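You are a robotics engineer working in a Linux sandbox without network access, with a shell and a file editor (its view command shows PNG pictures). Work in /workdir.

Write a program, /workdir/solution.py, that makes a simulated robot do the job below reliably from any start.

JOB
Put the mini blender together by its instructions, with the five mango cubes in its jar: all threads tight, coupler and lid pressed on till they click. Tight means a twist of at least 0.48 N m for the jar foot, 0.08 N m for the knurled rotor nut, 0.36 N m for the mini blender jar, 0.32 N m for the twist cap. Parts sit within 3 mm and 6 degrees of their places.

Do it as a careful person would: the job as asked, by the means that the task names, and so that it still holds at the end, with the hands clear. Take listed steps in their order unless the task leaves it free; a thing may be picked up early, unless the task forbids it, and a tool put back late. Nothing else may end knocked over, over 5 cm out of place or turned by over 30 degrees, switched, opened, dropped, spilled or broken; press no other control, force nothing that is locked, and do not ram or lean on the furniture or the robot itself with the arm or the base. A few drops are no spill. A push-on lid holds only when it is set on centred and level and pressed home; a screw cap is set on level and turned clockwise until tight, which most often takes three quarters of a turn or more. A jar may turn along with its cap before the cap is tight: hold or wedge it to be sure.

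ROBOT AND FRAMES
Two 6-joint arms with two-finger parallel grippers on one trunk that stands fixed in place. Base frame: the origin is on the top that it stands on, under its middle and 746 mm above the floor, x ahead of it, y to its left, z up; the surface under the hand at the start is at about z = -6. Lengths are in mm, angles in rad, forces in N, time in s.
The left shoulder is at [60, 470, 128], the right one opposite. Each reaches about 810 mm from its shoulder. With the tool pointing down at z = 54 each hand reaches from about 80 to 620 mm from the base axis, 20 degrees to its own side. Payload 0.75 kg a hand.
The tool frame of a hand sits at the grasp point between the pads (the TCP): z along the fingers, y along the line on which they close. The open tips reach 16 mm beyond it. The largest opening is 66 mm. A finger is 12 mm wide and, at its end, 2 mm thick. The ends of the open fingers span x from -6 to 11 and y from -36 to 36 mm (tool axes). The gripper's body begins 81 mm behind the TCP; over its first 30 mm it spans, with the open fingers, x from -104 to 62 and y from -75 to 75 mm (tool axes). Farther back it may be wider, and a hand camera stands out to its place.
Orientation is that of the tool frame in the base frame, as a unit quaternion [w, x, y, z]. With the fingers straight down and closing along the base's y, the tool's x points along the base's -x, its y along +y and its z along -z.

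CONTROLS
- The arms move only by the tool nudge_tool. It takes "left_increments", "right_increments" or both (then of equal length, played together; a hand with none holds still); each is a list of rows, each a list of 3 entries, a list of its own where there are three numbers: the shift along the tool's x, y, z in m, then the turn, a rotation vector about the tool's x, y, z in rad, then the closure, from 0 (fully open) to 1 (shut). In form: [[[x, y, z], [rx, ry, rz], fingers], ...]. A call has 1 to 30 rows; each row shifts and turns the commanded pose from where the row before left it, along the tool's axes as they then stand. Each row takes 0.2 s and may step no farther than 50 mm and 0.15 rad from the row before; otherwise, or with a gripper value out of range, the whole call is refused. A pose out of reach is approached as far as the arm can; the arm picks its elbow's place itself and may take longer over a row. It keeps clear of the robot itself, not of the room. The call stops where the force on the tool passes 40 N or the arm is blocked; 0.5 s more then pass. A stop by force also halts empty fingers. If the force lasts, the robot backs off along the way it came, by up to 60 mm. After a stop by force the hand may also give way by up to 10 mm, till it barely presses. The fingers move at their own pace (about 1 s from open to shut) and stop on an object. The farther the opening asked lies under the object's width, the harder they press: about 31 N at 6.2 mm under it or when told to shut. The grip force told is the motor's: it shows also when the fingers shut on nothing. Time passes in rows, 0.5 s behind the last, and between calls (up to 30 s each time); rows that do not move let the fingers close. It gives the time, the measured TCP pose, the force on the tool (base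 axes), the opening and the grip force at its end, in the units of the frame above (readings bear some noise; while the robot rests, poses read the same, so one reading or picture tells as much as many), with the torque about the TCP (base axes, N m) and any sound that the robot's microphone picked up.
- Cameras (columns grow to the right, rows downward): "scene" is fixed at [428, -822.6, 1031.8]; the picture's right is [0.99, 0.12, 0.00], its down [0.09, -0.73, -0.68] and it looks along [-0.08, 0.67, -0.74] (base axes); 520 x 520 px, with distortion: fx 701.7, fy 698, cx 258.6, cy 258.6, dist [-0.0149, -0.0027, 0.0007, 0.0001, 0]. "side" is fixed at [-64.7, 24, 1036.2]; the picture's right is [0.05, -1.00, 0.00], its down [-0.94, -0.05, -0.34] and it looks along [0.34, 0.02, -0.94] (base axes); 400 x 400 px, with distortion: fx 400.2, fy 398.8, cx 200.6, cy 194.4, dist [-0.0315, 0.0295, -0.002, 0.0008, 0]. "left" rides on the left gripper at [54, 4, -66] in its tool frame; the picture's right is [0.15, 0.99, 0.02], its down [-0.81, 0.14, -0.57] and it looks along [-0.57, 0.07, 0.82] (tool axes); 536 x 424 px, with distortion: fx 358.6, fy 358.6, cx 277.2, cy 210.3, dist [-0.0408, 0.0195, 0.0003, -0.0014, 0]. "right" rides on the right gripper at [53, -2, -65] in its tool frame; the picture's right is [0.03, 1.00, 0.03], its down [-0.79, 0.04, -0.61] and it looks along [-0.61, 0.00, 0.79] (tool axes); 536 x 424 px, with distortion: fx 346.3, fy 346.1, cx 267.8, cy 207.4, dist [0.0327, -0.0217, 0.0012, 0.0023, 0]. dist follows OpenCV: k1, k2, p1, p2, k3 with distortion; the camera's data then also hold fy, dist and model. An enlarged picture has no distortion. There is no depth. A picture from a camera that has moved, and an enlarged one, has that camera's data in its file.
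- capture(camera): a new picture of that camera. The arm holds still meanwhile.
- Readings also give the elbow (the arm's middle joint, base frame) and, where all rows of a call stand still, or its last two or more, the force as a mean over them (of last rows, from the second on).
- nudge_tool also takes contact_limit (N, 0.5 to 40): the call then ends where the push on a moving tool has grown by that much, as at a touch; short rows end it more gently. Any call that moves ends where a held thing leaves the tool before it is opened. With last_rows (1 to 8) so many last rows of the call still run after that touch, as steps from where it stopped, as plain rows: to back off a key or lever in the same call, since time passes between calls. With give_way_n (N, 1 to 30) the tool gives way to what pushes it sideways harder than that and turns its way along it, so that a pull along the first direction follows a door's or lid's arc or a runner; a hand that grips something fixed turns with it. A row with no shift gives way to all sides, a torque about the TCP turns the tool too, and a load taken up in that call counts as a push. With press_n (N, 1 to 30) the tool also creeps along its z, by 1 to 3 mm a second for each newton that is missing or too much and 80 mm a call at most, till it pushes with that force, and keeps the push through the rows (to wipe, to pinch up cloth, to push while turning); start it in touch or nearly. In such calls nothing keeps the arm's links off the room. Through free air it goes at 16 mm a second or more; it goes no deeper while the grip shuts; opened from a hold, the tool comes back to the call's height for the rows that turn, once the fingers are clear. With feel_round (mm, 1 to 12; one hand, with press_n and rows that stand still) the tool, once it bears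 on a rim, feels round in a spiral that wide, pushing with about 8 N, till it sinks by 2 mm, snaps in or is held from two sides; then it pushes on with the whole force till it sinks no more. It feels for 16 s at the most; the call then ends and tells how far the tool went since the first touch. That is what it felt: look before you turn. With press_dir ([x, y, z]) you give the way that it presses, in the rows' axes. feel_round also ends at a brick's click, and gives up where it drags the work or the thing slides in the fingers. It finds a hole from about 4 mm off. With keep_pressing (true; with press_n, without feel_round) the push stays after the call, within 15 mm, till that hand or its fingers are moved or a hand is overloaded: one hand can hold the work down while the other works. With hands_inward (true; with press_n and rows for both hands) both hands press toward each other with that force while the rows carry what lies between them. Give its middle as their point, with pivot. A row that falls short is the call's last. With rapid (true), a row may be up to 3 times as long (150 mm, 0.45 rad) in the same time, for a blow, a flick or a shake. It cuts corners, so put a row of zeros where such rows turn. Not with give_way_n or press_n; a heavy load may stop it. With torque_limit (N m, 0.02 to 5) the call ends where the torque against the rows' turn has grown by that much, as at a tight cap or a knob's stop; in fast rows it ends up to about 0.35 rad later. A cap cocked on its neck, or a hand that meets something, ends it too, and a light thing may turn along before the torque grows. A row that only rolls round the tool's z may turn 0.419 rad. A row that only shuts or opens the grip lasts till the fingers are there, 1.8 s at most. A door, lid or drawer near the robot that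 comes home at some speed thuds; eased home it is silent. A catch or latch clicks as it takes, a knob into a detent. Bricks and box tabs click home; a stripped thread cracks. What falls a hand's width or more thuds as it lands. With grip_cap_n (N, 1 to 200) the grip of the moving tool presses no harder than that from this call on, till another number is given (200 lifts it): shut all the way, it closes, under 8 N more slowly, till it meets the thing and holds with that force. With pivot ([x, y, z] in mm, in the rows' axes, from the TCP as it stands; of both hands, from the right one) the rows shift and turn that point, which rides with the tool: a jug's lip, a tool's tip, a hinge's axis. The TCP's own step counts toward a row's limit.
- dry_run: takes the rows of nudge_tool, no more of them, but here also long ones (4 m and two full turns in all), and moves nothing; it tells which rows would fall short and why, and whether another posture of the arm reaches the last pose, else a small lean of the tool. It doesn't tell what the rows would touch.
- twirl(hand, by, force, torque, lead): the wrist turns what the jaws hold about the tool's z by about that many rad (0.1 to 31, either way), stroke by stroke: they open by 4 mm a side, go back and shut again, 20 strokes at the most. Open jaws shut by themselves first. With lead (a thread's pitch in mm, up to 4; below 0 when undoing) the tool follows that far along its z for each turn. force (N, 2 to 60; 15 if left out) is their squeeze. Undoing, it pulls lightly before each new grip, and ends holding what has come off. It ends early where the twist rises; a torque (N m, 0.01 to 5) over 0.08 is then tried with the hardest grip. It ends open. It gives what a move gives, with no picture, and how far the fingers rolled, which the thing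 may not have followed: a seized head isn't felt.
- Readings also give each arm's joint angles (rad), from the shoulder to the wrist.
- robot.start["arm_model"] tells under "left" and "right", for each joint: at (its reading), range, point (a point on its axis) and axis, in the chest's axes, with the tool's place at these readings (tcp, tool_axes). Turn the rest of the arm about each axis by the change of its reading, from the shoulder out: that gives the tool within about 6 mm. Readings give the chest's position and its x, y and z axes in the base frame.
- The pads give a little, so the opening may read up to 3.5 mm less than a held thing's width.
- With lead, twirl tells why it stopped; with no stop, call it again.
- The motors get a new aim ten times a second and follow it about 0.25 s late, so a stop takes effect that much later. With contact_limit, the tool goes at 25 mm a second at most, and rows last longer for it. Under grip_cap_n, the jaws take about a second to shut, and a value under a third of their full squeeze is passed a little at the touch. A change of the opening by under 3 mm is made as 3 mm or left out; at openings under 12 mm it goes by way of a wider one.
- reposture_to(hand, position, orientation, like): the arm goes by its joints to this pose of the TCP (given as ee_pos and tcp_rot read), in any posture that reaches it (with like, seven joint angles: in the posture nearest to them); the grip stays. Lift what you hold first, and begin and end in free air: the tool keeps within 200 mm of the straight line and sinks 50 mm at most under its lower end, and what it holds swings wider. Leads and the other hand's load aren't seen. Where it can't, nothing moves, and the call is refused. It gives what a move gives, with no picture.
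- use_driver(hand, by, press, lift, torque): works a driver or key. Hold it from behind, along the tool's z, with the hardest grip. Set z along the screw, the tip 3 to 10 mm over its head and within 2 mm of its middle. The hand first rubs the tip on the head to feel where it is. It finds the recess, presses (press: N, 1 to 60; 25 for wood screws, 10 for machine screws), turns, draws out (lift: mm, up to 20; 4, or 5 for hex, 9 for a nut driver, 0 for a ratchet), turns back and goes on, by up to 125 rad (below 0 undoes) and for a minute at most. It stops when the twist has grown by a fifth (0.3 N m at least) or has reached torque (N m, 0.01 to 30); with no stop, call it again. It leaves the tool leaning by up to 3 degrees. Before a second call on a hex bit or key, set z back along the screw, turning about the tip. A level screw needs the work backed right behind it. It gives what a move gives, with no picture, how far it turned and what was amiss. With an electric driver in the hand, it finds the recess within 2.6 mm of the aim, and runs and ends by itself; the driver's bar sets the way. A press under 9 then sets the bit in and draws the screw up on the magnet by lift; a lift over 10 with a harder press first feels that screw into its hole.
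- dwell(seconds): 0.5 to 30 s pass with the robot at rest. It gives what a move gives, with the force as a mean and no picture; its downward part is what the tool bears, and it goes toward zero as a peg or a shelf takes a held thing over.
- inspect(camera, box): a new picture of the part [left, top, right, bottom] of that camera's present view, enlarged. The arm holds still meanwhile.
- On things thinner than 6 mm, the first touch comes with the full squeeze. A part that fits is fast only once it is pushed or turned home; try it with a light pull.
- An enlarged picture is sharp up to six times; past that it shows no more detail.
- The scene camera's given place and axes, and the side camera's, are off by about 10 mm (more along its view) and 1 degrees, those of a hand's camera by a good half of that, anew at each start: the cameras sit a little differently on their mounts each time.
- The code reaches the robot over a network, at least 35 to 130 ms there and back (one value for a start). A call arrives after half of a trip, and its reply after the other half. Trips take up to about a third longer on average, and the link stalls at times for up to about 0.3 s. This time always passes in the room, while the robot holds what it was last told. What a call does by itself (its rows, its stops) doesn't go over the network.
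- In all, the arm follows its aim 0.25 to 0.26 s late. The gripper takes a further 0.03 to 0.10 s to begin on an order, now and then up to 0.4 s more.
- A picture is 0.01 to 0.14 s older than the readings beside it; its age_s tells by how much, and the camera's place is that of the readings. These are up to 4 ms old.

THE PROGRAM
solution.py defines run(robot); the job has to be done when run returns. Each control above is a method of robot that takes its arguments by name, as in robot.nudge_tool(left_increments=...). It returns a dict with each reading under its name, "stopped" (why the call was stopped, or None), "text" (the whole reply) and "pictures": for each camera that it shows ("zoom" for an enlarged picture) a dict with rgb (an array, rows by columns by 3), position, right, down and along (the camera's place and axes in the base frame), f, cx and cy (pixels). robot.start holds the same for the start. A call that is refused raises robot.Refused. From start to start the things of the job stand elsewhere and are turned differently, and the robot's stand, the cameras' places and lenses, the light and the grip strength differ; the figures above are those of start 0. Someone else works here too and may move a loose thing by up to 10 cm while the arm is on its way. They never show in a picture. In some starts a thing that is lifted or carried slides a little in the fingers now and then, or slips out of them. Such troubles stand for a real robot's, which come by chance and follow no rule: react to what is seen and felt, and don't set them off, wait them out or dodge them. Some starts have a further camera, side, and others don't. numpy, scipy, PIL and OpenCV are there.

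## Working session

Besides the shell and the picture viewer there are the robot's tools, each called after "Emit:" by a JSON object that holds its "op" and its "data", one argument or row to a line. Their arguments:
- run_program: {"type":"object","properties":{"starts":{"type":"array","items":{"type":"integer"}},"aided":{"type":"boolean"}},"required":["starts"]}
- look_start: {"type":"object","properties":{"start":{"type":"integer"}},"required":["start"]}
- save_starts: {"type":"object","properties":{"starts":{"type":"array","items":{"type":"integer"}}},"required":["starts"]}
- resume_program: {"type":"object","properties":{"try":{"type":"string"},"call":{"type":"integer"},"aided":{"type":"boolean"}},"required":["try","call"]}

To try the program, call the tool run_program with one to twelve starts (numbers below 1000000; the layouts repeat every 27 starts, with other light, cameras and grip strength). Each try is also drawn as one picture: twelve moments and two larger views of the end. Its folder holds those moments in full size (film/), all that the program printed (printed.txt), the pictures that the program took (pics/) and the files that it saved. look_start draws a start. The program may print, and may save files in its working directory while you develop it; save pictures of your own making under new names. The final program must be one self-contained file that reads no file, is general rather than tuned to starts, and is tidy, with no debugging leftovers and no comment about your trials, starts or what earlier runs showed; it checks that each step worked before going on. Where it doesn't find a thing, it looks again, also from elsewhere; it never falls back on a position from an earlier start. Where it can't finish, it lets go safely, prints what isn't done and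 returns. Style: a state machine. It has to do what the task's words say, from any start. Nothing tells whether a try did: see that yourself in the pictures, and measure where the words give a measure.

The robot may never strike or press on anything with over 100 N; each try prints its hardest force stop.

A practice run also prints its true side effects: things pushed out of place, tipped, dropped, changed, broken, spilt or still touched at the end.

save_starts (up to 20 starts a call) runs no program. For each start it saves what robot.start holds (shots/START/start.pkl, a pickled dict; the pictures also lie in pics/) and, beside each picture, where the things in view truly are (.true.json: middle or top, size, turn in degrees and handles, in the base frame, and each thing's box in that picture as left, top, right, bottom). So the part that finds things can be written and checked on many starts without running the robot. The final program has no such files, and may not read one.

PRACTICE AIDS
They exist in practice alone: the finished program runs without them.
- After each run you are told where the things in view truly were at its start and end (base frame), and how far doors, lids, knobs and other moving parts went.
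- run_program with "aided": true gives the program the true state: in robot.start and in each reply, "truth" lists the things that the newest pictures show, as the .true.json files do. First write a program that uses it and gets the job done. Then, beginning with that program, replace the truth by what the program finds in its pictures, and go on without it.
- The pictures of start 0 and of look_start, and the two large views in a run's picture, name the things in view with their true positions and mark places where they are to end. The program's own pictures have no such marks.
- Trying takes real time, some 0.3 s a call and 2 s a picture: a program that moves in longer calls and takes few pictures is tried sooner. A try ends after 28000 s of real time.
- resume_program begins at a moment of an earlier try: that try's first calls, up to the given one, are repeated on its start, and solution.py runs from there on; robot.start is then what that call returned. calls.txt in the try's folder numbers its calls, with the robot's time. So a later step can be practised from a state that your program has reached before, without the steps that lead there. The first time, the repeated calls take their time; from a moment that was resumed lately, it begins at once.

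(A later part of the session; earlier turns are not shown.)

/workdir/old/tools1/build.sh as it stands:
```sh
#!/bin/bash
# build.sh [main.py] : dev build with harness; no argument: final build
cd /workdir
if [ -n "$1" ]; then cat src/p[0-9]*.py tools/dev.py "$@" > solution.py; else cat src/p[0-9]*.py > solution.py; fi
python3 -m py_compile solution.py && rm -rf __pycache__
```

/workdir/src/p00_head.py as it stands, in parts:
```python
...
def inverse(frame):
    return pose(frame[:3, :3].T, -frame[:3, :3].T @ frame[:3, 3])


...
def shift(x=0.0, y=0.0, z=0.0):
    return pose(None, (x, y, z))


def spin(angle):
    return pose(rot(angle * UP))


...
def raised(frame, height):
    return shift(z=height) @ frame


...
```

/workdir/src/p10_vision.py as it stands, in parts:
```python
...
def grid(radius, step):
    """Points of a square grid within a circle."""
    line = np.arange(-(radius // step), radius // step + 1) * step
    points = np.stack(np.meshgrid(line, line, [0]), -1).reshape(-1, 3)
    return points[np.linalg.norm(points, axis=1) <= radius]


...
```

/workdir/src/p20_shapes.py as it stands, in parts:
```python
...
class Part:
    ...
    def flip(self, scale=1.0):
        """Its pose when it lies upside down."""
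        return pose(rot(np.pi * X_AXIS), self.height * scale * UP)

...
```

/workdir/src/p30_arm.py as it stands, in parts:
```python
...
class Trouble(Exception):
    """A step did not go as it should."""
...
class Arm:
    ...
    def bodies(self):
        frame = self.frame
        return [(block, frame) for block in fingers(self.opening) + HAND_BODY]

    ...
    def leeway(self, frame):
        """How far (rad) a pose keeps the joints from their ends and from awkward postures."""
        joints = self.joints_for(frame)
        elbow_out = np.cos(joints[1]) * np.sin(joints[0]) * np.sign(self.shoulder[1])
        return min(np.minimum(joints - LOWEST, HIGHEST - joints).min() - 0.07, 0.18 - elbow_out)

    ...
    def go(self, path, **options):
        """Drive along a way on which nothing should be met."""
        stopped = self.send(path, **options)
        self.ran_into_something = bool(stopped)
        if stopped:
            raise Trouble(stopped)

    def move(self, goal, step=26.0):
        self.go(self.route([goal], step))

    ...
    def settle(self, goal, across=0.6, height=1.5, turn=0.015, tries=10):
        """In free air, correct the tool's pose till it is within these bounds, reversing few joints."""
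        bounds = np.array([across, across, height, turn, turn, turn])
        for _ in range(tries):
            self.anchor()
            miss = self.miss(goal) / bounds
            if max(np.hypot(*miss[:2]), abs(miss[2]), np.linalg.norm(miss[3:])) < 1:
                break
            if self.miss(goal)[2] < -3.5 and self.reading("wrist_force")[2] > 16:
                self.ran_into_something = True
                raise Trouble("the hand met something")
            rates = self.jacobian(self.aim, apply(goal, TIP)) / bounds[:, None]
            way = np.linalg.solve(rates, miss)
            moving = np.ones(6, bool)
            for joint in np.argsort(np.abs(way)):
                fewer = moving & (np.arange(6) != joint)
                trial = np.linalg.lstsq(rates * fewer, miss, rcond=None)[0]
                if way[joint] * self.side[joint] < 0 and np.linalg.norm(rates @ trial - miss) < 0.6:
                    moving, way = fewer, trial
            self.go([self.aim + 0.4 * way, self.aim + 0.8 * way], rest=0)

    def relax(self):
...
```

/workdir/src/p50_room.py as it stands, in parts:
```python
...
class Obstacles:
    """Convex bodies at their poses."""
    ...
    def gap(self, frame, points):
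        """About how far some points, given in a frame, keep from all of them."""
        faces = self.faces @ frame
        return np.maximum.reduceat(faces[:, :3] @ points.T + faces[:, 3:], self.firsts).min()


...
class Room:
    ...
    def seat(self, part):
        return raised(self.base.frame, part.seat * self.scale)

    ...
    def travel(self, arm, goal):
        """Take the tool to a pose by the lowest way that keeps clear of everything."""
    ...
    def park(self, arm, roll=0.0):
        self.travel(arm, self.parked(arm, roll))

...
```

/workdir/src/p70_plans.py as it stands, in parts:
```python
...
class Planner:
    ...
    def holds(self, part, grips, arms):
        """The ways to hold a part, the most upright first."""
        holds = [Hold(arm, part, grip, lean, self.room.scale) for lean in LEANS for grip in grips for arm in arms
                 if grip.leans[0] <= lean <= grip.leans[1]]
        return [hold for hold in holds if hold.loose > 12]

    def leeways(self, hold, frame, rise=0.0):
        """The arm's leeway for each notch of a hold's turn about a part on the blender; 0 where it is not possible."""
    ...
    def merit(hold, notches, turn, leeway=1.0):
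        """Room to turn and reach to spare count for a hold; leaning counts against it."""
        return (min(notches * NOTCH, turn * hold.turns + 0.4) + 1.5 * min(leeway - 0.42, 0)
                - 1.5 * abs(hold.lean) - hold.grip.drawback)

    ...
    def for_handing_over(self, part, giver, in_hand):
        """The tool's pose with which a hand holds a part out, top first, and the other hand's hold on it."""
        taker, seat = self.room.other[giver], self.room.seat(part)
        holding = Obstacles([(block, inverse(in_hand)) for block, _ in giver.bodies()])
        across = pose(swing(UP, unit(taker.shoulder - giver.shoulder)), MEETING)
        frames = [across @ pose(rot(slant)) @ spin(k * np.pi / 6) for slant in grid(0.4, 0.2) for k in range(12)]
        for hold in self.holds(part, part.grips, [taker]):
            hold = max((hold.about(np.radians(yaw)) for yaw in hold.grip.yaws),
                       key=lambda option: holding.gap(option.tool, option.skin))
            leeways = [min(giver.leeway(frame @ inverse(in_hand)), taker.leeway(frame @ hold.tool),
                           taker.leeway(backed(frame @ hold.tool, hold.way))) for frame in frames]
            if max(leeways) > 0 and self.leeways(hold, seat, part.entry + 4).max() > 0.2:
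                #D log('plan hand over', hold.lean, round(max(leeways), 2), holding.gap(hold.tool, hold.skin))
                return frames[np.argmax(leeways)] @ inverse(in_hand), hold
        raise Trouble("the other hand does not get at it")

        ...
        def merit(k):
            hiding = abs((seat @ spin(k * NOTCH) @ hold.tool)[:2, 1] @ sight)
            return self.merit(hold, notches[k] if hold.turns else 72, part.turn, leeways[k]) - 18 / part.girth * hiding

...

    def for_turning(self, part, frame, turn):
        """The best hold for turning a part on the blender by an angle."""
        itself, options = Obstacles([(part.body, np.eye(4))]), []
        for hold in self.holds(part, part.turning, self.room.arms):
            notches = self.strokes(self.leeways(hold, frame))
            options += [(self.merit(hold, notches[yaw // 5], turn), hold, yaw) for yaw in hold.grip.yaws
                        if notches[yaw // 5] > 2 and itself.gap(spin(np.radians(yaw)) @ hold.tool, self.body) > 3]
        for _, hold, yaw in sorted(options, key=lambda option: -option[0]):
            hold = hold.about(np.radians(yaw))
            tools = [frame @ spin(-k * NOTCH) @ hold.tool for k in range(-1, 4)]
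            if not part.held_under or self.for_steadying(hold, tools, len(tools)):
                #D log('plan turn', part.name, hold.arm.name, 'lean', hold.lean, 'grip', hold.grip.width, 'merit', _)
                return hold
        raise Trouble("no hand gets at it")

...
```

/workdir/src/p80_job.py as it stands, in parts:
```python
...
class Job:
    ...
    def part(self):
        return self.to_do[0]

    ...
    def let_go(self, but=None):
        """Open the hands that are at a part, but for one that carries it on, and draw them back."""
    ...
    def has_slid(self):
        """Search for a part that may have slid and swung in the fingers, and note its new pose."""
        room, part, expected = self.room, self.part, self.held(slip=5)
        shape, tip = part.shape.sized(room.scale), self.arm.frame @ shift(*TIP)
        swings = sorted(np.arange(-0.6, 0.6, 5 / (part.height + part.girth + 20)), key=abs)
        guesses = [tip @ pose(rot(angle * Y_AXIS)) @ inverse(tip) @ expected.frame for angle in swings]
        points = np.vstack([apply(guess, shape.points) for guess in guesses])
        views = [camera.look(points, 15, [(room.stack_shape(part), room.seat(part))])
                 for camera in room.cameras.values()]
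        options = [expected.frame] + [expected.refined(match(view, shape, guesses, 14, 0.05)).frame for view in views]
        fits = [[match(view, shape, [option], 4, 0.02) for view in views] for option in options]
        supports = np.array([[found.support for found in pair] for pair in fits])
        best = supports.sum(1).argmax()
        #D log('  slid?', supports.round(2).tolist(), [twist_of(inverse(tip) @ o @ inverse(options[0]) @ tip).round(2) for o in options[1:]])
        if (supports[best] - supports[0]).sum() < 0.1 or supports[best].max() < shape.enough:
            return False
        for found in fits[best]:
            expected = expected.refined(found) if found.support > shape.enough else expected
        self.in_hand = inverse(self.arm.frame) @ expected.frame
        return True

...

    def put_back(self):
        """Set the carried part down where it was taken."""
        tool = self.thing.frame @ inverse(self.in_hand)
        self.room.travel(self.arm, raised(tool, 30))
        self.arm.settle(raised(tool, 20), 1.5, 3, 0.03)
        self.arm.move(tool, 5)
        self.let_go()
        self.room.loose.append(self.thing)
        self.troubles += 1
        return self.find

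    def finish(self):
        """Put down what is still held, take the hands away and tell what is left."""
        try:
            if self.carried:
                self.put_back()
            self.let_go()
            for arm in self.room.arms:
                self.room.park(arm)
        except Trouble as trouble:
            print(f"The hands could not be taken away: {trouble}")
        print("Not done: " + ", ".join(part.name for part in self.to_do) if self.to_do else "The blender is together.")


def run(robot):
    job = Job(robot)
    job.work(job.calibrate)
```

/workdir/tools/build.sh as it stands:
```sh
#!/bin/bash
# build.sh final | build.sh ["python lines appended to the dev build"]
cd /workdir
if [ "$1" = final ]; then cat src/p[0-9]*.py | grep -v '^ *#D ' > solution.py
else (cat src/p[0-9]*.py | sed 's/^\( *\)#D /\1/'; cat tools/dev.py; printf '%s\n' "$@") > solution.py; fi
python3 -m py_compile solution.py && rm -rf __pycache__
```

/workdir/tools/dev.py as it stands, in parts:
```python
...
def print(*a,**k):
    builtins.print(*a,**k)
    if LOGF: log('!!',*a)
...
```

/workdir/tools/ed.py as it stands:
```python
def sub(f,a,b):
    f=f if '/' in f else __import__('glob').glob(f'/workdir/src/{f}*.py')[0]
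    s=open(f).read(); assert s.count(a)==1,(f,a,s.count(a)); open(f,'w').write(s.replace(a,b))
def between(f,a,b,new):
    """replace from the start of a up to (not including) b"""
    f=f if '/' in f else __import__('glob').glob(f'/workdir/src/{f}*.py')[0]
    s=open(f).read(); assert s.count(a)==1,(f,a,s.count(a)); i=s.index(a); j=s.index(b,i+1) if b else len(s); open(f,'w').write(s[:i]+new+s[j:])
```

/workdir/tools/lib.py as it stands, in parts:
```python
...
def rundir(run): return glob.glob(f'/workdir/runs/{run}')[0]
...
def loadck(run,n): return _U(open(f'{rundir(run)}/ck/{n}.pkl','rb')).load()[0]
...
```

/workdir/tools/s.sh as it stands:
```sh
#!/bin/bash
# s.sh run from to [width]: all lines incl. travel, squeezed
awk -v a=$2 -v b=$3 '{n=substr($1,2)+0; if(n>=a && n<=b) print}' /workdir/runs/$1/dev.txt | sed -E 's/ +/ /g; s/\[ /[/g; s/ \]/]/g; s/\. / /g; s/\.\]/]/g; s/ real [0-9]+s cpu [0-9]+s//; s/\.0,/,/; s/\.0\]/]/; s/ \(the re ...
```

```bash
cd /workdir; cat src/p10_vision.py
```

```text
# ---------------------------------------------------------------- fitting shapes to pictures

# What an edge looks like: the colour channel that grows across it, from inside to outside.
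LIGHTER, REDDER, WARMER = np.eye(3)
ANY = np.zeros(3)
OPPONENT = np.array([[1 / 3, 1, 0.5], [1 / 3, -1, 0.5], [1 / 3, 0, -1]], np.float32)


class View:
    """A picture with its camera; frame is where the camera is believed to be."""

    def __init__(self, picture):
        self.rgb = picture["rgb"]
        axes = np.array([picture["right"], picture["down"], picture["along"]]).T
        self.frame = pose(rot(rotvec(axes)), picture["position"])
        self.focal = np.array([picture["f"], picture.get("fy", picture["f"])])
        self.centre = np.array([picture["cx"], picture["cy"]])
        self.dist = np.asarray(picture.get("dist", np.zeros(5)), float)
        self.size = np.array(self.rgb.shape[1::-1])
        self.blockers = []                  # bodies that hide things, with their poses
        self.colours = self.rgb.astype(np.float32) + 20
        self._blurred = {}

    @property
    def eye(self):
        return self.frame[:3, 3]

    def pixels(self, points):
        local = (points - self.eye) @ self.frame[:3, :3]
        depth = np.maximum(local[..., 2], 1.0)
        x, y = local[..., 0] / depth, local[..., 1] / depth
        k1, k2, p1, p2, k3 = self.dist
        r2 = np.minimum(x * x + y * y, 2.0)
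        gain = 1 + r2 * (k1 + r2 * (k2 + r2 * k3))
        flat = [x * gain + 2 * p1 * x * y + p2 * (r2 + 2 * x * x),
                y * gain + 2 * p2 * x * y + p1 * (r2 + 2 * y * y)]
        return np.stack(flat, -1) * self.focal + self.centre

    def on_level(self, pixel, height):
        """Where the ray through a pixel meets a level plane."""
        flat = (np.asarray(pixel, float) - self.centre) / self.focal
        flat = cv2.undistortPoints(flat.reshape(1, 1, 2), np.eye(3), self.dist).ravel()
        ray = self.frame[:3, :3] @ np.r_[flat, 1]
        return self.eye + ray * (height - self.eye[2]) / ray[2]

    def density(self, point):
        """Pixels per millimetre at a point."""
        return self.focal[0] / max((point - self.eye) @ self.frame[:3, 2], 30.0)

    def holds(self, pixels, margin=2):
        within = (pixels > margin) & (pixels < self.size - 1 - margin)
        return within[..., 0] & within[..., 1]

    def sees(self, points):
        clear = self.holds(self.pixels(points))
        for body, frame in self.blockers:
            back = inverse(frame)
            clear &= ~body.hides(apply(back, points), apply(back, self.eye))
        return clear

    def sample(self, pixels, blur):
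        """The colour channels at an array of pixels (rows by columns by 2)."""
        step = round(2 * np.log2(max(blur, 0.7)))
        if step not in self._blurred:
            self._blurred[step] = cv2.GaussianBlur(self.colours, (0, 0), 2 ** (step / 2))
        return cv2.remap(self._blurred[step], np.clip(pixels, -9, 9999).astype(np.float32), None,
                         cv2.INTER_LINEAR, borderMode=cv2.BORDER_REPLICATE)


class Block:
    """A convex body: the planes of its faces, and points spread over its skin."""

    def __init__(self, corners, margin=0.0):
        hull = ConvexHull(corners)
        self.faces = np.unique(hull.equations.round(6), axis=0) - [0, 0, 0, margin]
        pairs = {tuple(sorted((face[k], face[k - 1]))) for face in hull.simplices for k in range(3)}
        self.skin = np.vstack([np.linspace(start, end, int(np.linalg.norm(end - start) / 14) + 2)
                               for start, end in hull.points[sorted(pairs), :]])

    def hides(self, points, eye):
        outside = points @ self.faces[:, :3].T + self.faces[:, 3]
        rate = (eye - points) @ self.faces[:, :3].T + 1e-9
        enter = np.where(rate < 0, -outside / rate, 0).max(1)
        leave = np.where(rate > 0, -outside / rate, 1).min(1)
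        return np.maximum(enter, 0) < leave


def silhouette(corners, eye, count=64):
    """Points and tangents along the outline of a convex body."""
    ray = unit(eye - corners.mean(0))
    flat = (corners - eye) @ swing(UP, ray)
    flat = flat[:, :2] / -flat[:, 2:]
    order = ConvexHull(flat).vertices
    order = np.r_[order, order[0]]
    way = np.r_[0, np.linalg.norm(np.diff(flat[order], axis=0), axis=1).cumsum()]
    share, index = np.modf(np.interp((np.arange(count) + 0.5) / count * way[-1], way, np.arange(len(way))))
    start, end = corners[order[index.astype(int)]], corners[order[index.astype(int) + 1]]
    return start + share[:, None] * (end - start), unit(end - start)


class Shape(NamedTuple):
    """The edges of a part that stands on its origin, with z up.

    walls:    (r, z, r, z) stretches of its round section, which hide edges behind them
    rings:    (r, z, look) circles
    flanks:   (r, z, r, z, look) stretches of wall whose outline shows
    lines:    (start, end, look) straight edges; outside is to their right, seen from above
    rods:     (start, end, radius, look) round bars whose outline shows
    lumps:    (corners, look) convex bodies whose outline shows
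    period:   the turn after which it looks the same again, unless it is round
    enough:   the share of its edges that a picture has to bear out
    vague:    by how much its radius may seem larger or smaller
    faint:    the contrast at which an edge counts half
    blur:     over how many pixels the picture's grain is evened out
    """

    walls: tuple = ()
    rings: tuple = ()
    flanks: tuple = ()
    lines: tuple = ()
    rods: tuple = ()
    lumps: tuple = ()
    period: float = 0.0
    enough: float = 0.55
    vague: float = 0.12
    faint: float = 0.008
    scale: float = 1.0
    blur: float = 1.0

    def sized(self, scale):
        return self._replace(scale=scale)

    def hides(self, points, eye):
        points, eye = points / self.scale, eye / self.scale
        hidden = np.zeros(len(points), bool)
        ray = unit(eye - points)
        for r0, z0, r1, z1 in self.walls:
            z1 += 1e-3 * (z1 == z0)
            slope = (r1 - r0) / (z1 - z0)
            radius, growth = r0 + slope * (points[:, 2] - z0), slope * ray[:, 2]
            a = (ray[:, :2] ** 2).sum(1) - growth ** 2 + 1e-12
            b = (points[:, :2] * ray[:, :2]).sum(1) - radius * growth
            square = b * b - a * ((points[:, :2] ** 2).sum(1) - radius ** 2)
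            for sign in (-1, 1):
                way = (-b + sign * np.sqrt(np.abs(square))) / a
                z = points[:, 2] + way * ray[:, 2]
                hidden |= (square > 0) & (way > 0.8) & ((z - z0) * (z - z1) <= 0)
        return hidden

    def edges(self, eye):
        """Points on the edges seen from the eye: positions, tangents, looks and edge numbers."""
        lines, near = list(self.lines), eye / self.scale
        pieces = [(*silhouette(corners, near), look) for corners, look in self.lumps]
        for r, z, look in self.rings:
            angle = np.linspace(0, 2 * np.pi, int(np.clip(20 * np.sqrt(r), 24, 130)), endpoint=False)
            cos, sin = np.cos(angle), np.sin(angle)
            pieces.append((np.c_[r * cos, r * sin, z + 0 * cos], np.c_[-sin, cos, 0 * cos], look))
        for r0, z0, r1, z1, look in self.flanks:
            ratio = (r0 + (r1 - r0) * (near[2] - z0) / (z1 - z0)) / (np.hypot(*near[:2]) + 1e-9)
            for side in (-1, 1) if abs(ratio) < 0.8 else ():
                out = heading(bearing(near) + side * np.arccos(ratio))
                lines.append((*[r0 * out + z0 * UP, r1 * out + z1 * UP][::side], look))
        for start, end, radius, look in self.rods:
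            out = radius * unit(np.cross(np.subtract(end, start), near - start))
            lines += [(start + out, end + out, look), (end - out, start - out, look)]
        for start, end, look in lines:
            run = np.subtract(end, start, dtype=float)
            count = int(np.clip(np.linalg.norm(run), 3, 24))
            along = (np.arange(count)[:, None] + 1) / (count + 1)
            pieces.append((start + along * run, np.tile(unit(run), (count, 1)), look))
        number = np.repeat(np.arange(len(pieces)), [len(piece[0]) for piece in pieces])
        points = np.vstack([piece[0] for piece in pieces]) * self.scale
        tangents = np.vstack([piece[1] for piece in pieces])
        looks = np.array([piece[2] for piece in pieces])[number]
        shown = ~self.hides(points, eye)
        return points[shown], tangents[shown], looks[shown], number[shown]

    @property
    def points(self):
        return self._replace(walls=()).edges(1e3 * UP)[0]

    @property
    def radius(self):
        return np.hypot(*self.points[:, :2].T).max()

    def turns(self, step):
        """Turns about z that try all the ways it can stand, moving its edges by about this step."""
        count = int(self.period * self.radius / step) + 1
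        return [spin(self.period * k / count) for k in range(count)]


class Trace:
    """The visible edges of a shape at a pose, as they fall in a view."""

    def __init__(self, view, shape, frame, most=2000):
        edges = shape.edges(apply(inverse(frame), view.eye))
        shown = view.sees(apply(frame, edges[0]))
        thinned = np.flatnonzero(shown)[::shown.sum() // most + 1]
        self.local, tangents, self.looks, self.number = (column[thinned] for column in edges)
        self.view, self.frame, self.share = view, frame, shown.sum() / max(len(shown), 1)
        self.points = apply(frame, self.local)
        self.pixels = view.pixels(self.points)
        ahead = unit(view.pixels(apply(frame, self.local + 0.1 * tangents)) - self.pixels)
        self.normals = np.c_[-ahead[:, 1], ahead[:, 0]]

    def rates(self):
        """How far each edge point moves outward in the picture per unit of the shape's twist."""
        steps = [axis + 0 * self.local for axis in np.eye(3)] + [np.cross(axis, self.local) for axis in np.eye(3)]
        moved = self.view.pixels(apply(self.frame, self.local + 1e-3 * np.array(steps)))
        return 1e3 * ((moved - self.pixels) * self.normals).sum(2).T

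    def contrast(self, change):
        """The strength of colour changes (edge points by any by 3) as each edge expects them."""
        signed = np.einsum("nkc,nc->nk", change, self.looks)
        return np.where(self.looks.any(1)[:, None], signed, np.sqrt(np.einsum("nkc,nkc->nk", change, change)))

    def nearest_edges(self, reach, faint, blur):
        """For each point the offset of the likeliest edge within reach (px), and its weight."""
        step = max(blur, reach / 10)
        offsets = np.arange(-round(reach / step) - 2, round(reach / step) + 3) * step
        colours = self.view.sample(self.pixels[:, None] + offsets[:, None] * self.normals[:, None], step)
        change = np.gradient(colours, axis=1) / colours.mean(1, keepdims=True) @ OPPONENT * max(1, 1 / step)
        mixed = 2 * change
        for way in (-1, 1):
            joined = np.roll(self.number, way) == self.number
            mixed += np.where(joined[:, None, None], np.roll(change, way, 0), change)
        strength = self.contrast(mixed / 4)
        before, here, after = strength[:, :-2], strength[:, 1:-1], strength[:, 2:]
        merit = np.sqrt(np.maximum(here, 0)) * (here >= before) * (here >= after)
        merit *= np.exp(-(offsets[1:-1] / reach) ** 2)
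        best = np.arange(len(merit)), merit.argmax(1)
        bend = np.maximum(2 * here[best] - before[best] - after[best], 1e-9)
        fine = np.clip((after[best] - before[best]) / (2 * bend), -0.5, 0.5)
        weight = (merit[best] > 0) * here[best] ** 2 / (here[best] ** 2 + faint ** 2)
        return offsets[1:-1][best[1]] + fine * step, weight

    def agreement(self, shifts, blur, faint):
        """How well the edges match the picture (up to 1) with the shape moved by each shift."""
        pixels = self.view.pixels(self.points[:, None] + shifts)
        across = self.normals[:, None] * max(blur, 1.0)
        along = across[..., ::-1] * [1, -1]
        ratios = (self.view.sample(pixels + way, blur) / self.view.sample(pixels - way, blur) for way in (across, along))
        out, side = (self.contrast(np.log(ratio) @ OPPONENT) / 2 for ratio in ratios)
        match = (out * np.abs(out) - side ** 2 * ~self.looks.any(1)[:, None]) / (out ** 2 + side ** 2 + faint ** 2)
        return (match * self.view.holds(pixels)).mean(0)


class Estimate:
    """A pose, and the covariance of its shift and turn along the base's axes."""

    def __init__(self, frame, doubt, support=0.0):
        self.frame = frame
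        self.doubt = np.diag(np.square(doubt, dtype=float)) if np.ndim(doubt) == 1 else doubt
        self.support = support              # the share of edges that bear it out

    @property
    def place(self):
        return self.frame[:3, 3]

    def agrees(self, other):
        """Whether another estimate may be of the same place."""
        between = other.place - self.place
        return between @ np.linalg.solve((self.doubt + other.doubt)[:3, :3] + np.eye(3), between) < 14

    def refined(self, other):
        """This estimate and another one together; the turn about z is the other's."""
        lean = swing(self.frame[:3, 2], other.frame[:3, 2])
        gain = self.doubt @ np.linalg.inv(self.doubt + other.doubt)
        step = gain @ np.r_[other.place - self.place, rotvec(lean)]
        frame = pose(rot(step[3:] * [1, 1, 0]) @ lean.T @ other.frame[:3, :3], self.place + step[:3])
        return Estimate(frame, self.doubt - gain @ self.doubt, max(self.support, other.support))


def unseen(guess):
    """An estimate that tells nothing."""
    return Estimate(guess, [1e3] * 6)


def fused(own, other, offset=1.2):
    """Two arms' estimates of the same things together; the other's may all be off by about this offset."""
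    weights = [np.linalg.inv((mine.doubt + theirs.doubt)[:3, :3]) for mine, theirs in zip(own, other)]
    pull = sum(weight @ (mine.place - theirs.place) for weight, mine, theirs in zip(weights, own, other))
    across = shift(*np.linalg.solve(sum(weights) + np.eye(3) / offset ** 2, pull))
    return [mine.refined(Estimate(across @ theirs.frame, theirs.doubt, theirs.support))
            for mine, theirs in zip(own, other)]


def rotated(doubt, axes):
    return block_diag(axes, axes) @ doubt @ block_diag(axes, axes).T


def fit(view, shape, guess, spread, reach=3.0, anchor=None):
    """Pull a shape onto the edges within reach (mm); spread is how far its twist may stray from the anchor.

    Returns its pose, the information matrix of that, the share of edges found, and the edges."""
    frame, anchor = guess, guess if anchor is None else anchor
    prior = np.diag(1 / np.square(spread))
    for remaining in (1, 0.8, 0.6, 0.4, 0.25, 0.15, 0, 0):
        trace = Trace(view, shape, frame)
        if len(trace.points) < 20 or trace.share < 0.2:
            return guess, np.zeros((6, 6)), 0.0, trace
        density = view.density(trace.points.mean(0))
        span = max(remaining * reach * density, 0.5 * density, 4 * shape.blur)
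        offset, weight = trace.nearest_edges(span, shape.faint, shape.blur)
        rates, strayed, step = trace.rates(), twist_of(inverse(anchor) @ frame), np.zeros(6)
        for width in (1.0, 0.6, 0.4, 0.3):
            agree = weight / (1 + ((offset - rates @ step) / (width * span)) ** 2) ** 2
            weighted = rates.T * agree / (0.5 * span) ** 2
            step = np.linalg.solve(weighted @ rates + prior, weighted @ offset - prior @ strayed)
        frame = frame @ motion(step)
    return frame, weighted @ rates, np.mean(weight * (np.abs(offset - rates @ step) < 0.4 * span)), trace


def grid(radius, step):
    """Points of a square grid within a circle."""
    line = np.arange(-(radius // step), radius // step + 1) * step
    points = np.stack(np.meshgrid(line, line, [0]), -1).reshape(-1, 3)
    return points[np.linalg.norm(points, axis=1) <= radius]


def search(view, shape, guesses, shifts, step, faint=0.01, count=3):
    """The best few poses among the guesses moved by the shifts, with their scores."""
    found = []
    for guess in guesses:
        trace = Trace(view, shape, guess, 160)
        if len(trace.points) < 12:
            continue
        blur = 0.6 * step * view.density(trace.points.mean(0))
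        likely = shifts
        if len(shifts) > 1000:
            likely = shifts[np.argsort(-Trace(view, shape, guess, 24).agreement(shifts, blur, faint))[:1000]]
        scores = trace.agreement(likely, blur, faint)
        found += [(scores[k], shift(*likely[k]) @ guess) for k in np.argsort(-scores)[:8 * count]]
    best = []
    for score, frame in sorted(found, key=lambda item: -item[0]):
        if len(best) < count and all(np.linalg.norm((frame - other)[:3, 3]) > 2.5 * step for _, other in best):
            best.append((score, frame))
    return best


def match(view, shape, guesses, radius, tilt=0.01):
    """The best estimate for a shape within a radius (mm) and a tilt (rad) of one of some guesses."""
    guess, spread = guesses[0], [radius, radius, radius, tilt, tilt, 0.15 if shape.period else 1e-4]
    ray = unit(apply(guess, shape.points.mean(0)) - view.eye)
    fits, starts, span = [fit(view, shape, guess, spread, 1.5)], guesses, radius
    while span > 1.4:
        step = max(span / 10, 0.4)
        starts = [shift(*depth * span * ray) @ start for start in starts for depth in (-0.5, 0, 0.5)]
        for _, start in search(view, shape, starts, grid(span, step) @ swing(UP, ray).T, step, count=4):
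            anchor = min(guesses, key=lambda other: np.abs(other - start)[:3, :3].sum())
            fits += [fit(view, shape, start, spread, reach * step, anchor) for reach in (1.5, 4)]
        frame, information, support, trace = max(fits, key=lambda found: found[2])
        starts, span = [frame], span / 4
    if not support:
        return Estimate(guess, spread)
    doubt = 4 * np.linalg.inv(information + np.diag(1 / np.square(spread)))
    lever, height = np.eye(6), trace.local[:, 2].mean()
    lever[0, 4], lever[1, 3] = -height, height
    doubt = rotated(doubt + lever @ np.diag([0.3, 0.3, 0.4, 0.004, 0.004, 0.01]) ** 2 @ lever.T, frame[:3, :3])
    misjudged_size = (frame[:3, 3] - view.eye) * shape.vague / np.median(np.hypot(*trace.local[:, :2].T))
    doubt[:3, :3] += np.outer(misjudged_size, misjudged_size)
    return Estimate(frame, doubt, support)
```

```bash
cd /workdir; cat src/p40_survey.py src/p60_finder.py
```

```text
# ---------------------------------------------------------------- the hand cameras and self-calibration

class Camera:
    """The camera that rides on an arm."""

    def __init__(self, arm, other_arm):
        self.arm, self.other_arm = arm, other_arm
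        self.lens = View(arm.link.robot.start["pictures"][arm.name])
        self.given = inverse(arm.read_pose) @ self.lens.frame       # its pose in the tool frame, as told
        self.mount = self.given
        self.errors = np.zeros(6)
        self.joints = arm.joints                                    # at its last picture

    def place(self, joints, errors=None, arm_errors=None):
        return self.arm.true_pose(joints, arm_errors) @ motion(self.errors if errors is None else errors) @ self.mount

    def covers(self, points, tool):
        """The share of some points that lie within its picture with the tool at a pose."""
        self.lens.frame = tool @ self.mount
        return self.lens.sees(points).mean()

    def look(self, points=None, margin=0.0, behind=()):
        """A new view: the whole picture, or the part around some points, enlarged."""
        if points is None:
            picture = self.arm.link.call("capture", camera=self.arm.name)["pictures"][self.arm.name]
        else:
            box = self.box(np.vstack([points + way for way in ball(0, margin)]))
            picture = self.arm.link.call("inspect", camera=self.arm.name, box=box)["pictures"]["zoom"]
        view = View(picture)
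        self.joints = self.arm.backward(view.frame @ inverse(self.given))
        view.frame = self.place(self.joints)
        view.blockers = [*self.arm.bodies()[:2], *self.other_arm.bodies(), *behind]
        return view

    def box(self, points):
        self.lens.frame = self.place(self.arm.joints)
        size = self.lens.size
        pixels = np.clip(self.lens.pixels(points), 0, size)
        half = size / 2 * np.clip((np.ptp(pixels, axis=0) / size).max(), 1 / 6, 1)
        middle = np.clip((pixels.min(0) + pixels.max(0)) / 2, half, size - half)
        return [int(round(edge)) for edge in np.r_[middle - half, middle + half]]

    def look_for(self, shape, guess, radius, tilt=0.01, any_turn=False, behind=()):
        """Where a shape is near a guess. If it is not seen there, the estimate has no support and tells nothing."""
        points, turns = apply(guess, shape.points), [np.eye(4)]
        if self.covers(points, self.arm.frame) > 0.25:
            if any_turn:
                points = apply(guess, drum(shape.radius, 0, shape.points[:, 2].max()))
                turns = shape.turns(max(3, radius / 4))
            view = self.look(points, radius + 3, behind)
            found = max((match(view, shape, [guess @ pose(rot(slant)) @ turn for turn in turns], radius, tilt)
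                         for slant in grid(tilt, 0.25)), key=lambda estimate: estimate.support)
            #D seen(self, view, shape, guess, found, radius, tilt, any_turn)
            if found.support > shape.enough:
                return found
        return unseen(guess)

    def find_mount(self):
        """Place the camera by the outline of the open fingers; returns the covariance left, or None."""
        view = self.look()
        view.frame, view.blockers = self.given, []
        outline, spread = fingers_outline(self.arm.opening), np.array([5, 5, 8, 0.007, 0.007, 0.007])
        depths = [shift(*depth * view.frame[:3, 2]) for depth in np.arange(-27, 28, 3)]
        starts = search(view, outline, depths, grid(18, 1) @ view.frame[:3, :3].T, 1, 0.03, 6)
        fits = [fit(view, outline, start, spread, anchor=np.eye(4)) for _, start in starts]
        frame, information, support, _ = max(fits, key=lambda found: found[2])
        #D log('mount', self.arm.name, round(support, 2), frame[:3, 3]); draw(view, [(outline, frame)], 'mount')
        if support < 0.88:
            return None
        self.mount = inverse(frame) @ self.given
        return np.linalg.inv(information / 4 + np.diag(spread ** -2.0)) + np.diag([0.3, 0.1, 0.3, 0, 0, 0]) ** 2


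class Survey:
    """Least squares over sightings of upright parts, for the errors of the arms and cameras,
    the size of the parts and the places where they stand."""

    def __init__(self, arms):
        self.sightings, self.slots = [], {}
        self.values, self.expected, self.prior = np.zeros(0), np.zeros(0), np.zeros((0, 0))
        self.unknown("scale", [1.0], np.diag([0.025]) ** 2)
        for arm in arms:
            self.unknown(arm, np.zeros(9), np.diag([0.014, 0.008, 0.01, 0.05, 0.05, 0.05, 3, 3, 2]) ** 2)

    def unknown(self, key, value, covariance):
        self.slots[key] = len(self.values) + np.arange(len(value))
        self.values, self.expected = np.r_[self.values, value], np.r_[self.expected, value]
        self.prior = block_diag(self.prior, np.linalg.inv(covariance))

    def __getitem__(self, key):
        return self.values[self.slots[key]]

    @property
    def scale(self):
        return self["scale"][0]

    @staticmethod
    def misfit(sighting, values):
        """How far a sighted part is from standing upright at its landmark."""
        seen = sighting["seen"]
        camera = sighting["camera"].place(sighting["joints"], values[4:10], values[10:])
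        frame = camera @ pose(seen[:3, :3], seen[:3, 3] * values[0])
        return np.r_[frame[:3, 3] - values[1:4], -frame[1, 2], frame[0, 2]]

    def linearise(self, sighting):
        values = self.values[sighting["slots"]]
        here = self.misfit(sighting, values)
        sighting["rates"] = np.array([self.misfit(sighting, values + 1e-5 * axis) - here
                                      for axis in np.eye(len(values))]).T / 1e-5

    def add(self, landmark, camera, found):
        """Take in what a camera has just seen; False if it does not agree with the sightings so far."""
        if landmark not in self.slots:
            self.unknown(landmark, found.place, np.eye(3) * 100 ** 2)
        seen, noise = inverse(camera.place(camera.joints)) @ found.frame, found.doubt[:5, :5]
        slots = np.concatenate([self.slots[key] for key in ("scale", landmark, camera, camera.arm)])
        sighting = dict(camera=camera, joints=camera.joints, slots=slots, weight=np.linalg.inv(noise),
                        seen=pose(seen[:3, :3], seen[:3, 3] / self.scale))
        self.linearise(sighting)
        doubt = np.linalg.inv(self.normal_equations()[0])[np.ix_(slots, slots)]
        misfit = self.misfit(sighting, self.values[slots])
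        if misfit @ np.linalg.solve(sighting["rates"] @ doubt @ sighting["rates"].T + noise, misfit) > 40:
            return False
        self.sightings.append(sighting)
        self.solve()
        self.linearise(sighting)
        return True

    def normal_equations(self):
        matrix, pull = self.prior.copy(), self.prior @ (self.expected - self.values)
        for sighting in self.sightings:
            slots, rates = sighting["slots"], sighting["rates"]
            misfit = self.misfit(sighting, self.values[slots])
            weight = sighting["weight"] / np.sqrt(1 + misfit @ sighting["weight"] @ misfit / 10)
            matrix[np.ix_(slots, slots)] += rates.T @ weight @ rates
            pull[slots] -= rates.T @ weight @ misfit
        return matrix, pull

    def solve(self):
        for _ in range(4):
            self.values = self.values + np.linalg.solve(*self.normal_equations())
        for key in self.slots:
            if isinstance(key, (Arm, Camera)):
                key.errors = self[key]


# ---------------------------------------------------------------- finding the parts

SWEEP = [((x, side * y), side * roll)       # spots of the table, and the hand's roll to look at them with
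         for x, y, roll in ((330, 270, 0), (400, 190, 2.6), (210, 300, 0), (190, 170, 0), (60, 270, 0),
                            (430, 340, -2.6), (300, 410, 1.3), (520, 200, -2.6), (300, 120, 1.3))
         for side in (-1, 1)]
LEVEL, ASLANT = 0.002, 0.3                  # how far a thing may be tilted: as it was laid out, and after a fall
DISTRUST = 0.06                             # what a thing's score loses with each try at it


def red_patch(view):
    """The middle of the largest red patch in a picture, if there is one."""
    colours = cv2.GaussianBlur(view.colours, (0, 0), 2)
    red = (np.log(colours[..., 0] / colours[..., 1]) > 0.5).astype(np.uint8)
    _, _, stats, middles = cv2.connectedComponentsWithStats(red)
    areas = stats[1:, cv2.CC_STAT_AREA]
    return middles[1 + areas.argmax()] if areas.max(initial=0) > 1500 else None


class Finder:
    """Keeps the room's knowledge of where things stand up to date."""

    def __init__(self, room):
        self.room = room
        self.tried = []                     # the parts that were to be taken, with their places

    def find_mounts(self):
        room = self.room
        for arm, camera in room.cameras.items():
            for roll in (0, 1, -1, 2, -2):
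                room.park(arm, roll)
                doubt = camera.find_mount()
                if doubt is not None:
                    room.survey.unknown(camera, np.zeros(6), doubt)
                    break
            else:
                raise Trouble(f"the {arm.name} camera does not make out its fingers")

    def find_base(self, arm):
        """Look for the base by its colour, and then for the top of what is built."""
        room = self.room
        middle = room.base.place if room.base else np.array([350.0, 0, 0])
        for aside in ((0, 0, 0), (-70, 0, 0), (0, 120, 0), (0, -120, 0)):
            camera = room.face(arm, middle + aside + 90 * UP, 380, 0.1)
            view = camera.look()
            pixel = red_patch(view)
            if pixel is None:
                continue
            guess = shift(*view.on_level(pixel, room.table + 35)[:2], room.table)
            room.built = room.built or [BASE]
            found = camera.look_for(room.stack_shape(BASE), guess, 60, 0.1)
            if found.support:
                top = apply(found.frame, room.stack_shape(BASE).points.mean(0) * UP)
                room.base = Thing(BASE, shift(*top[:2], found.place[2]))
                return
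        raise Trouble("the base is not to be seen")

    def sight(self, arm, thing, stance, radius, tilt):
        """Look at a thing from a stance: a distance, a lean and a roll."""
        camera = self.room.face(arm, thing.place + 0.8 * thing.part.height * UP, *stance)
        shape = thing.part.shape.sized(self.room.scale)
        found = camera.look_for(shape, thing.frame, radius, tilt, any_turn=True)
        return camera.look_for(shape, found.frame, 6, tilt) if found.support and radius > 20 else found

    def calibrate_on(self, arm, thing, stance, radius):
        """Add a sighting of an upright, round thing to the survey; False if it is not where it was."""
        room = self.room
        found = self.sight(arm, thing, stance, radius, 0.2)
        if found.support < 0.62 or not room.survey.add(thing, room.cameras[arm], found):
            #D log('survey: no', arm.name, thing.part.name, found.support)
            return False
        thing.frame = shift(*room.survey[thing])
        #D log('survey', arm.name, thing.part.name, round(found.support, 2), off(thing.part, thing.frame), round(room.scale, 4), np.degrees(arm.errors[:6]), arm.errors[6:])
        return True

    def survey_base(self, arm):
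        """Calibrate an arm by looking at the base from several stances."""
        count = 0
        for stance in 2 * [(230, 0.4, 0), (200, 0.45, 2.5), (180, 0.35, 1), (190, 0.55, -1.3), (180, 0.35, -2.5)]:
            if self.calibrate_on(arm, self.room.base, stance, 45 if count < 3 else 18):
                count += 1
            else:
                self.find_base(arm)
            if count == 5:
                return
        raise Trouble(f"the {arm.name} arm could not be calibrated")

    def locate(self, arm, thing, tilt):
        """Measure a loose thing from two sides. If it is not there, it is struck from the list."""
        known, count = Estimate(thing.frame, [30, 30, 8, tilt, tilt, 1]), 0
        self.tried.append((thing.part, thing.place))
        thing.score -= DISTRUST
        for roll in (-1, 1, 0):
            found = self.sight(arm, thing, (150 + 2 * thing.part.girth, 0.05, roll), 14, max(tilt, 0.02))
            #D if found.support and not known.agrees(found): log('locate: disagrees', found.place - known.place, round(found.support, 2))
            if found.support and known.agrees(found):
                known, count = known.refined(found), count + 1
                thing.frame = at_rest(known.frame)
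            if count == 2:
                #D log('located', thing.part.name, off(thing.part, thing.frame))
                return True
        self.room.loose = [other for other in self.room.loose if other is not thing]
        return False

    def lacks(self, part, needed):
        return sum(thing.part.kind is part and thing.score > 0 for thing in self.room.loose) < needed.count(part)

    def rivals(self, part, place):
        """The known things that leave a part no room at a place."""
        return [thing for thing in self.room.loose + [self.room.base]
                if apart(place, thing.place) < 0.65 * (part.girth + thing.part.girth)]

    def hints(self, view, centre, part, tilt):
        """Poses at which a picture of the table may show a part, with the support for them."""
        shape, shifts = part.landmark._replace(scale=self.room.scale, blur=0.5), grid(300, 3)
        guesses = [shift(*centre + level * UP) @ spin(turn) for level in part.levels
                   for turn in np.unique(np.arange(5) * shape.period / 5)]
        shifts = shifts[view.sees(centre + shifts) & (centre[0] + shifts[:, 0] > -20)]      # not behind the trunk
        for _, start in search(view, shape, guesses, shifts, 3, count=7 if part.girth < 11 else 3):
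            frame, _, support, trace = fit(view, shape, start, [4, 4, 4, tilt, tilt, 0.3 if shape.period else 1e-4], 5)
            if trace.share > 0.8 - part.girth / 130 and support > 0.6 * part.sure:
                yield support / part.sure, part.kind, frame

    def examine(self, camera, part, frame, tilt):
        """Look closer at a hint, and list the part there unless another one is likelier."""
        room = self.room
        found = camera.look_for(part.shape.sized(room.scale), frame, 8, max(tilt, 0.01), any_turn=True)
        frame = at_rest(Estimate(frame, [9, 9, 4, tilt, tilt, 1]).refined(found).frame)
        thing, rivals = Thing(part, frame, found.support - part.sure), self.rivals(part, frame[:3, 3])
        thing.score -= DISTRUST * sum(other is part and apart(place, thing.place) < 10 for other, place in self.tried)
        #D log('hint', part.name, part is not part.kind and 'OVER' or '', round(found.support, 2), off(part, frame))
        if thing.score > max([-0.1] + [rival.score for rival in rivals]):
            room.loose = [other for other in room.loose if other not in rivals] + [thing]

    def scan(self, spot, roll, needed, tilt):
        """Look for the parts that are still lacking around one spot of the table."""
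        room, centre = self.room, np.r_[spot, self.room.table]
        camera = room.face(room.nearer_arm(centre), centre + 30 * UP, 330, 0.15 * abs(roll), roll)
        view = camera.look()
        lies = {part: part.lies if tilt == ASLANT else [part] for part in needed if self.lacks(part, needed)}
        hints = [hint for part in lies for lie in lies[part] for hint in self.hints(view, centre, lie, max(tilt, 0.01))]
        #D scanned(view, centre, hints)
        for _, part, frame in sorted(hints, key=lambda hint: -hint[0]):
            if self.lacks(part, needed) and not any(rival.score > 0 for rival in self.rivals(part, frame[:3, 3])):
                for lie in lies[part]:
                    self.examine(camera, lie, frame, tilt)

    def take_stock(self, needed, tilt, first=()):
        """Search the table, beginning at some spots, till these parts are found for sure."""
        for spot, roll in [*product(first, (0, 1.5, -2.6)), *SWEEP]:
            if any(self.lacks(part, needed) for part in needed):
                self.scan(spot, roll, needed, tilt)
```

```bash
cd /workdir; grep -h 'slid?' runs/05*/dev.txt runs/06*/dev.txt | grep -E '\[\[[0-9.]+, 0(\.0)?\]|\[\[0(\.0)?,' | sed -E 's/ +/ /g' | cut -c1-170 | head -30
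python3 - <<'E'
exec(open('/workdir/tools/ed.py').read())
sub('p30','''        bounds = np.array([across, across, height, turn, turn, turn])
''','''        if self.leeway(goal) < -0.065:
            raise Trouble("the arm does not reach there")
        bounds = np.array([across, across, height, turn, turn, turn])
''')
sub('p30','''            self.go([self.aim + 0.4 * way, self.aim + 0.8 * way], rest=0)
''','''            way /= max(np.abs(way).max() / 0.15, 1)
            self.go([self.aim + 0.4 * way, self.aim + 0.8 * way], rest=0)
''')
sub('p80','''        supports = np.array([[found.support for found in pair] for pair in fits])
''','''        supports = np.array([[found.support or shape.enough for found in pair] for pair in fits])
''')
sub('p80','supports[best].max() < shape.enough:','supports[best].max() <= shape.enough:')
between('p80','    def put_back(self):','def run(robot)','''    def put_back(self):
        """Set the carried part down where it was taken, or near there."""
        tool = self.planner.for_setting_down(self.arm, self.thing.frame, self.in_hand)
        self.room.travel(self.arm, raised(tool, 30))
        self.arm.settle(raised(tool, 20), 1.5, 3, 0.03)
        self.arm.move(tool, 5)
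        self.thing.frame = tool @ self.in_hand
        self.room.loose.append(self.thing)
        self.let_go()
        self.troubles += 1
        return self.find

    def finish(self):
        """Put down what is still held, take the hands away and tell what is left."""
        for _ in range(3):
            try:
                if self.carried:
                    self.put_back()
                self.let_go()
                for arm in self.room.arms:
                    self.room.park(arm)
                break
            except Trouble as trouble:
                print(f"Taking the hands away: {trouble}")
        print("Not done: " + ", ".join(part.name for part in self.to_do) if self.to_do else "The blender is together.")


''')
sub('p70','''        for hold in self.holds(part, part.grips, [taker]):
            hold = max((hold.about''','''        reaches = [(self.leeways(hold, seat, part.entry + 4).max(), hold) for hold in self.holds(part, part.grips, [taker])]
        for reach, hold in sorted(reaches, key=lambda item: -self.merit(item[1], 72, 0, item[0] - 0.1)):
            hold = max((hold.about''')
sub('p70','if max(leeways) > 0 and self.leeways(hold, seat, part.entry + 4).max() > 0.2:','if max(leeways) > 0 and reach > 0.2:')
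sub('p70','''    def for_turning(self, part, frame, turn):''','''    def for_setting_down(self, arm, frame, in_hand):
        """The tool's pose for setting a carried part down, as near to a pose as the arm reaches and has room."""
        obstacles, skin = Obstacles(self.room.bodies()), arm.skin
        for offset, k in product(sorted(grid(400, 30), key=np.linalg.norm), range(12)):
            tool = shift(*offset) @ frame @ spin(k * np.pi / 6) @ inverse(in_hand)
            if (min(arm.leeway(tool), arm.leeway(raised(tool, 30))) > -0.03
                    and obstacles.gap(tool, skin) > (25 if offset.any() else -5)):
                return tool
        raise Trouble("there is no room to set it down")

    def for_turning(self, part, frame, turn):''')
E
tools/build.sh
python3 - <<'E'
exec(open('/workdir/tools/lib.py').read())
import time
for r,n in (('063_start0',191),('063_start29',168),('063_start32',289)):
    j=loadck(r,n); t=time.time()
    tool=j.planner.for_setting_down(j.arm,j.thing.frame,j.in_hand); print(r,(tool@j.in_hand)[:3,3],j.thing.place,round(time.time()-t,1))
for r in ('063_start0','063_start29','063_start31'):
  for l in open(rundir(r)+'/dev.txt'):
    if 'hand_over' in l and '==' in l:
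        n=int(l.split(']')[0][1:]); j=loadck(r,n); t=time.time()
        ih=j.in_hand@j.part.flip(j.room.scale)
        tool,h=j.planner.for_handing_over(j.part,j.arm,ih); print(r,j.part.name,h.lean,round(j.planner.leeways(h,j.room.seat(j.part),j.part.entry+4).max(),2),round(time.time()-t,1))
E
grep -h 'plan hand' runs/063*/dev.txt; tools/s.sh 063_start32 590 700 170 | grep -e == -e '!!' -e FLIP -e plan
```

```text
[301] slid? [[0.0, 0.82], [0.0, 0.82], [0.0, 0.84]] [array([-0. , -0. , 0. , -0. , -0.05, -0. ]), array([-0.42, 0.22, 1.64, 0.01, -0.02, 0. ])]
[314] slid? [[0.0, 0.85], [0.0, 0.87], [0.0, 0.87]] [array([-0. , 0. , 0. , -0. , -0.05, 0. ]), array([-1.43, -0.07, 0.76, 0.01, -0.03, 0. ])]
[331] slid? [[0.0, 0.87], [0.0, 0.89], [0.0, 0.88]] [array([-0. , 0. , 0. , -0. , -0.05, 0. ]), array([-0.16, -0.11, 0.68, 0. , -0.01, 0. ])]
[345] slid? [[0.0, 0.87], [0.0, 0.9], [0.0, 0.89]] [array([-0.01, 0. , 0. , -0. , -0.05, -0. ]), array([-0.14, -0.13, -0.57, 0. , -0.01, -0. ])]
[353] slid? [[0.0, 0.86], [0.0, 0.88], [0.0, 0.91]] [array([-0.01, 0. , 0. , -0. , -0.05, 0. ]), array([ 0.63, 0.17, -0.98, -0. , -0.07, -0. ])]
[1277] slid? [[0.54, 0.0], [0.55, 0.0], [0.54, 0.0]] [array([ 4.47, -0.37, 3.89, 0.02, 0. , -0.01]), array([-0.01, -0. , -0.01, 0. , -0.01, -0. ])]
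[1287] slid? [[0.57, 0.0], [0.57, 0.0], [0.56, 0.0]] [array([3.94, 0.06, 0.29, 0.01, 0. , 0.01]), array([-0.01, 0. , -0.01, -0. , -0.01, 0. ])]
[1294] slid? [[0.57, 0.0], [0.57, 0.0], [0.57, 0.0]] [array([ 0.98, -0.12, -0.04, 0. , 0. , 0. ]), array([-0.01, 0. , -0. , -0. , -0.01, 0. ])]
[1302] slid? [[0.58, 0.0], [0.58, 0.0], [0.58, 0.0]] [array([ 0.52, -0.03, -0.04, -0. , 0. , -0. ]), array([-0.02, -0. , -0.01, 0. , -0.01, -0. ])]
[1311] slid? [[0.65, 0.0], [0.65, 0.0], [0.65, 0.0]] [array([ 0.15, -0.2 , 0.07, 0.01, -0. , -0. ]), array([-0.02, -0. , -0.01, 0. , -0.01, -0. ])]
[281] slid? [[0.55, 0.0], [0.47, 0.4], [0.54, 0.0]] [array([-2.33, -0.33, -5.2 , -0. , 0.37, 0. ]), array([-0.01, 0. , -0.01, -0. , -0.01, 0. ])]
063_start0 [296.98  67.61  -4.52] [296.98  67.61  -4.52] 0.0
063_start29 [245.15  34.53  -0.01] [245.15  34.53  -0.01] 0.0
063_start32 [ 479.74 -122.5     1.15] [ 479.74 -122.5     1.15] 0.0
063_start0 coupler 0.6 0.41 0.5
063_start29 coupler 0.4 0.51 0.5
063_start31 coupler 0.4 0.49 0.5
063_start31 lid 0.7 0.42 0.5
063_start31 twist cap 0.8 0.52 0.8
[69] plan hand over 0.7 0.28 13.311947140606595
[118] plan hand over 0.5 0.26 11.100676015735829
[68] plan hand over 0.5 0.27 12.026013880447099
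[124] plan hand over 0.3 0.25 12.067317533206303
[77] plan hand over 0.5 0.27 11.612394220826932
[133] plan hand over 0.3 0.28 11.897555442553244
[455] plan hand over 0.1 0.17 25.191110489837108
[513] plan hand over 0.6 0.29 32.20592119311626
[655] plan hand over 0.2 0.24 19.389148768533083
[710] plan hand over 0.7 0.27 6.078390739449333
[74] plan hand over 0.6 0.26 13.024046664146516
[119] plan hand over -0.3 0.31 12.021892653198051
[451] plan hand over 0.0 0.23 31.087470364887533
[506] plan hand over 0.7 0.24 33.80175190954658
[581] plan hand over 0.1 0.32 19.09055104747651
[685] plan hand over 0.7 0.22 11.591249169192807
[610] FLIPPED TRUE [-188 2 -260.7] yaw 174 tilt 180 base yaw -42 tilt 0 [346, 65] lid yaw -148
[610] == twist cap:find sim 1334s
[620] == twist cap:pick sim 1372s
[620] plan twist cap left lean 0.4 merit 1.35
[626] !! twist cap, pick: it is not where it was
[626] == twist cap:recover sim 1401s
[626] == twist cap:find sim 1401s
[674] == twist cap:pick sim 1614s
[674] plan twist cap left lean 0.0 merit 0.1
[685] == twist cap:hand_over sim 1644s
[685] plan hand over 0.7 0.22 11.591249169192807
```

```bash
cd /workdir; ls exp tools; ls -d runs/* | sed 's/runs\///' | awk -F_start '{a[$1]=a[$1]" "$2"("$2%27")"} END{for(k in a) print k, a[k]}' | sort | awk 'NF>6' | cut -c1-200; awk 'length>120 && !/#D /{print FILENAME": "FNR": "length}' src/p*.py; python3 -m pyflakes --version 2>&1 | head -1
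```

```text
exp:
brush.py
cling.py
common.py
drop.py
e1.py
e10.py
e11.py
e12.py
e13.py
e14.py
e15.py
e16.py
e17.py
e18.py
e19.py
e2.py
e20.py
e21.py
e22.py
e23.py
e24.py
e25.py
e26.py
e27.py
e28.py
e3.py
e4.py
e5.py
e6.py
e7.py
e8.py
e9.py
over.py

tools:
build.sh
cap.py
cmd.py
dev.py
ed.py
fric.py
geo.py
lib.py
margins.py
mont.py
over.py
pick.py
plan.py
s.sh
see.py
show.sh
slips.py
sum.sh
threads.py
trace.py
truth.py
tw.sh
walk.py
way.py
045  1(1) 11(11) 15(15) 2(2) 4(4) 5(5) 8(8) 9(9)
049  0(0) 11(11) 34(7) 5(5) 7(7) 9(9)
051  0(0) 1(1) 11(11) 15(15) 17(17) 2(2) 21(21) 23(23) 4(4) 5(5) 8(8) 9(9)
052  1(1) 11(11) 17(17) 2(2) 23(23) 30(3) 37(10) 46(19) 5(5) 51(24) 53(26) 8(8)
053  12(12) 13(13) 14(14) 16(16) 18(18) 20(20) 22(22) 25(25) 27(0) 33(6) 36(9) 61(7)
054  42(15) 48(21) 50(23) 54(0) 55(1) 57(3) 58(4) 60(6) 64(10) 73(19) 78(24) 80(26)
057  48(21) 50(23) 54(0) 58(4) 64(10) 80(26)
059  100(19) 102(21) 105(24) 81(0) 82(1) 85(4) 87(6) 89(8) 90(9) 92(11) 96(15) 98(17)
060  1(1) 12(12) 2(2) 3(3) 4(4) 5(5) 6(6) 7(7)
src/p10_vision.py: 242: 121
src/p70_plans.py: 116: 124
src/p80_job.py: 458: 121
python3.13: No module named pyflakes
```

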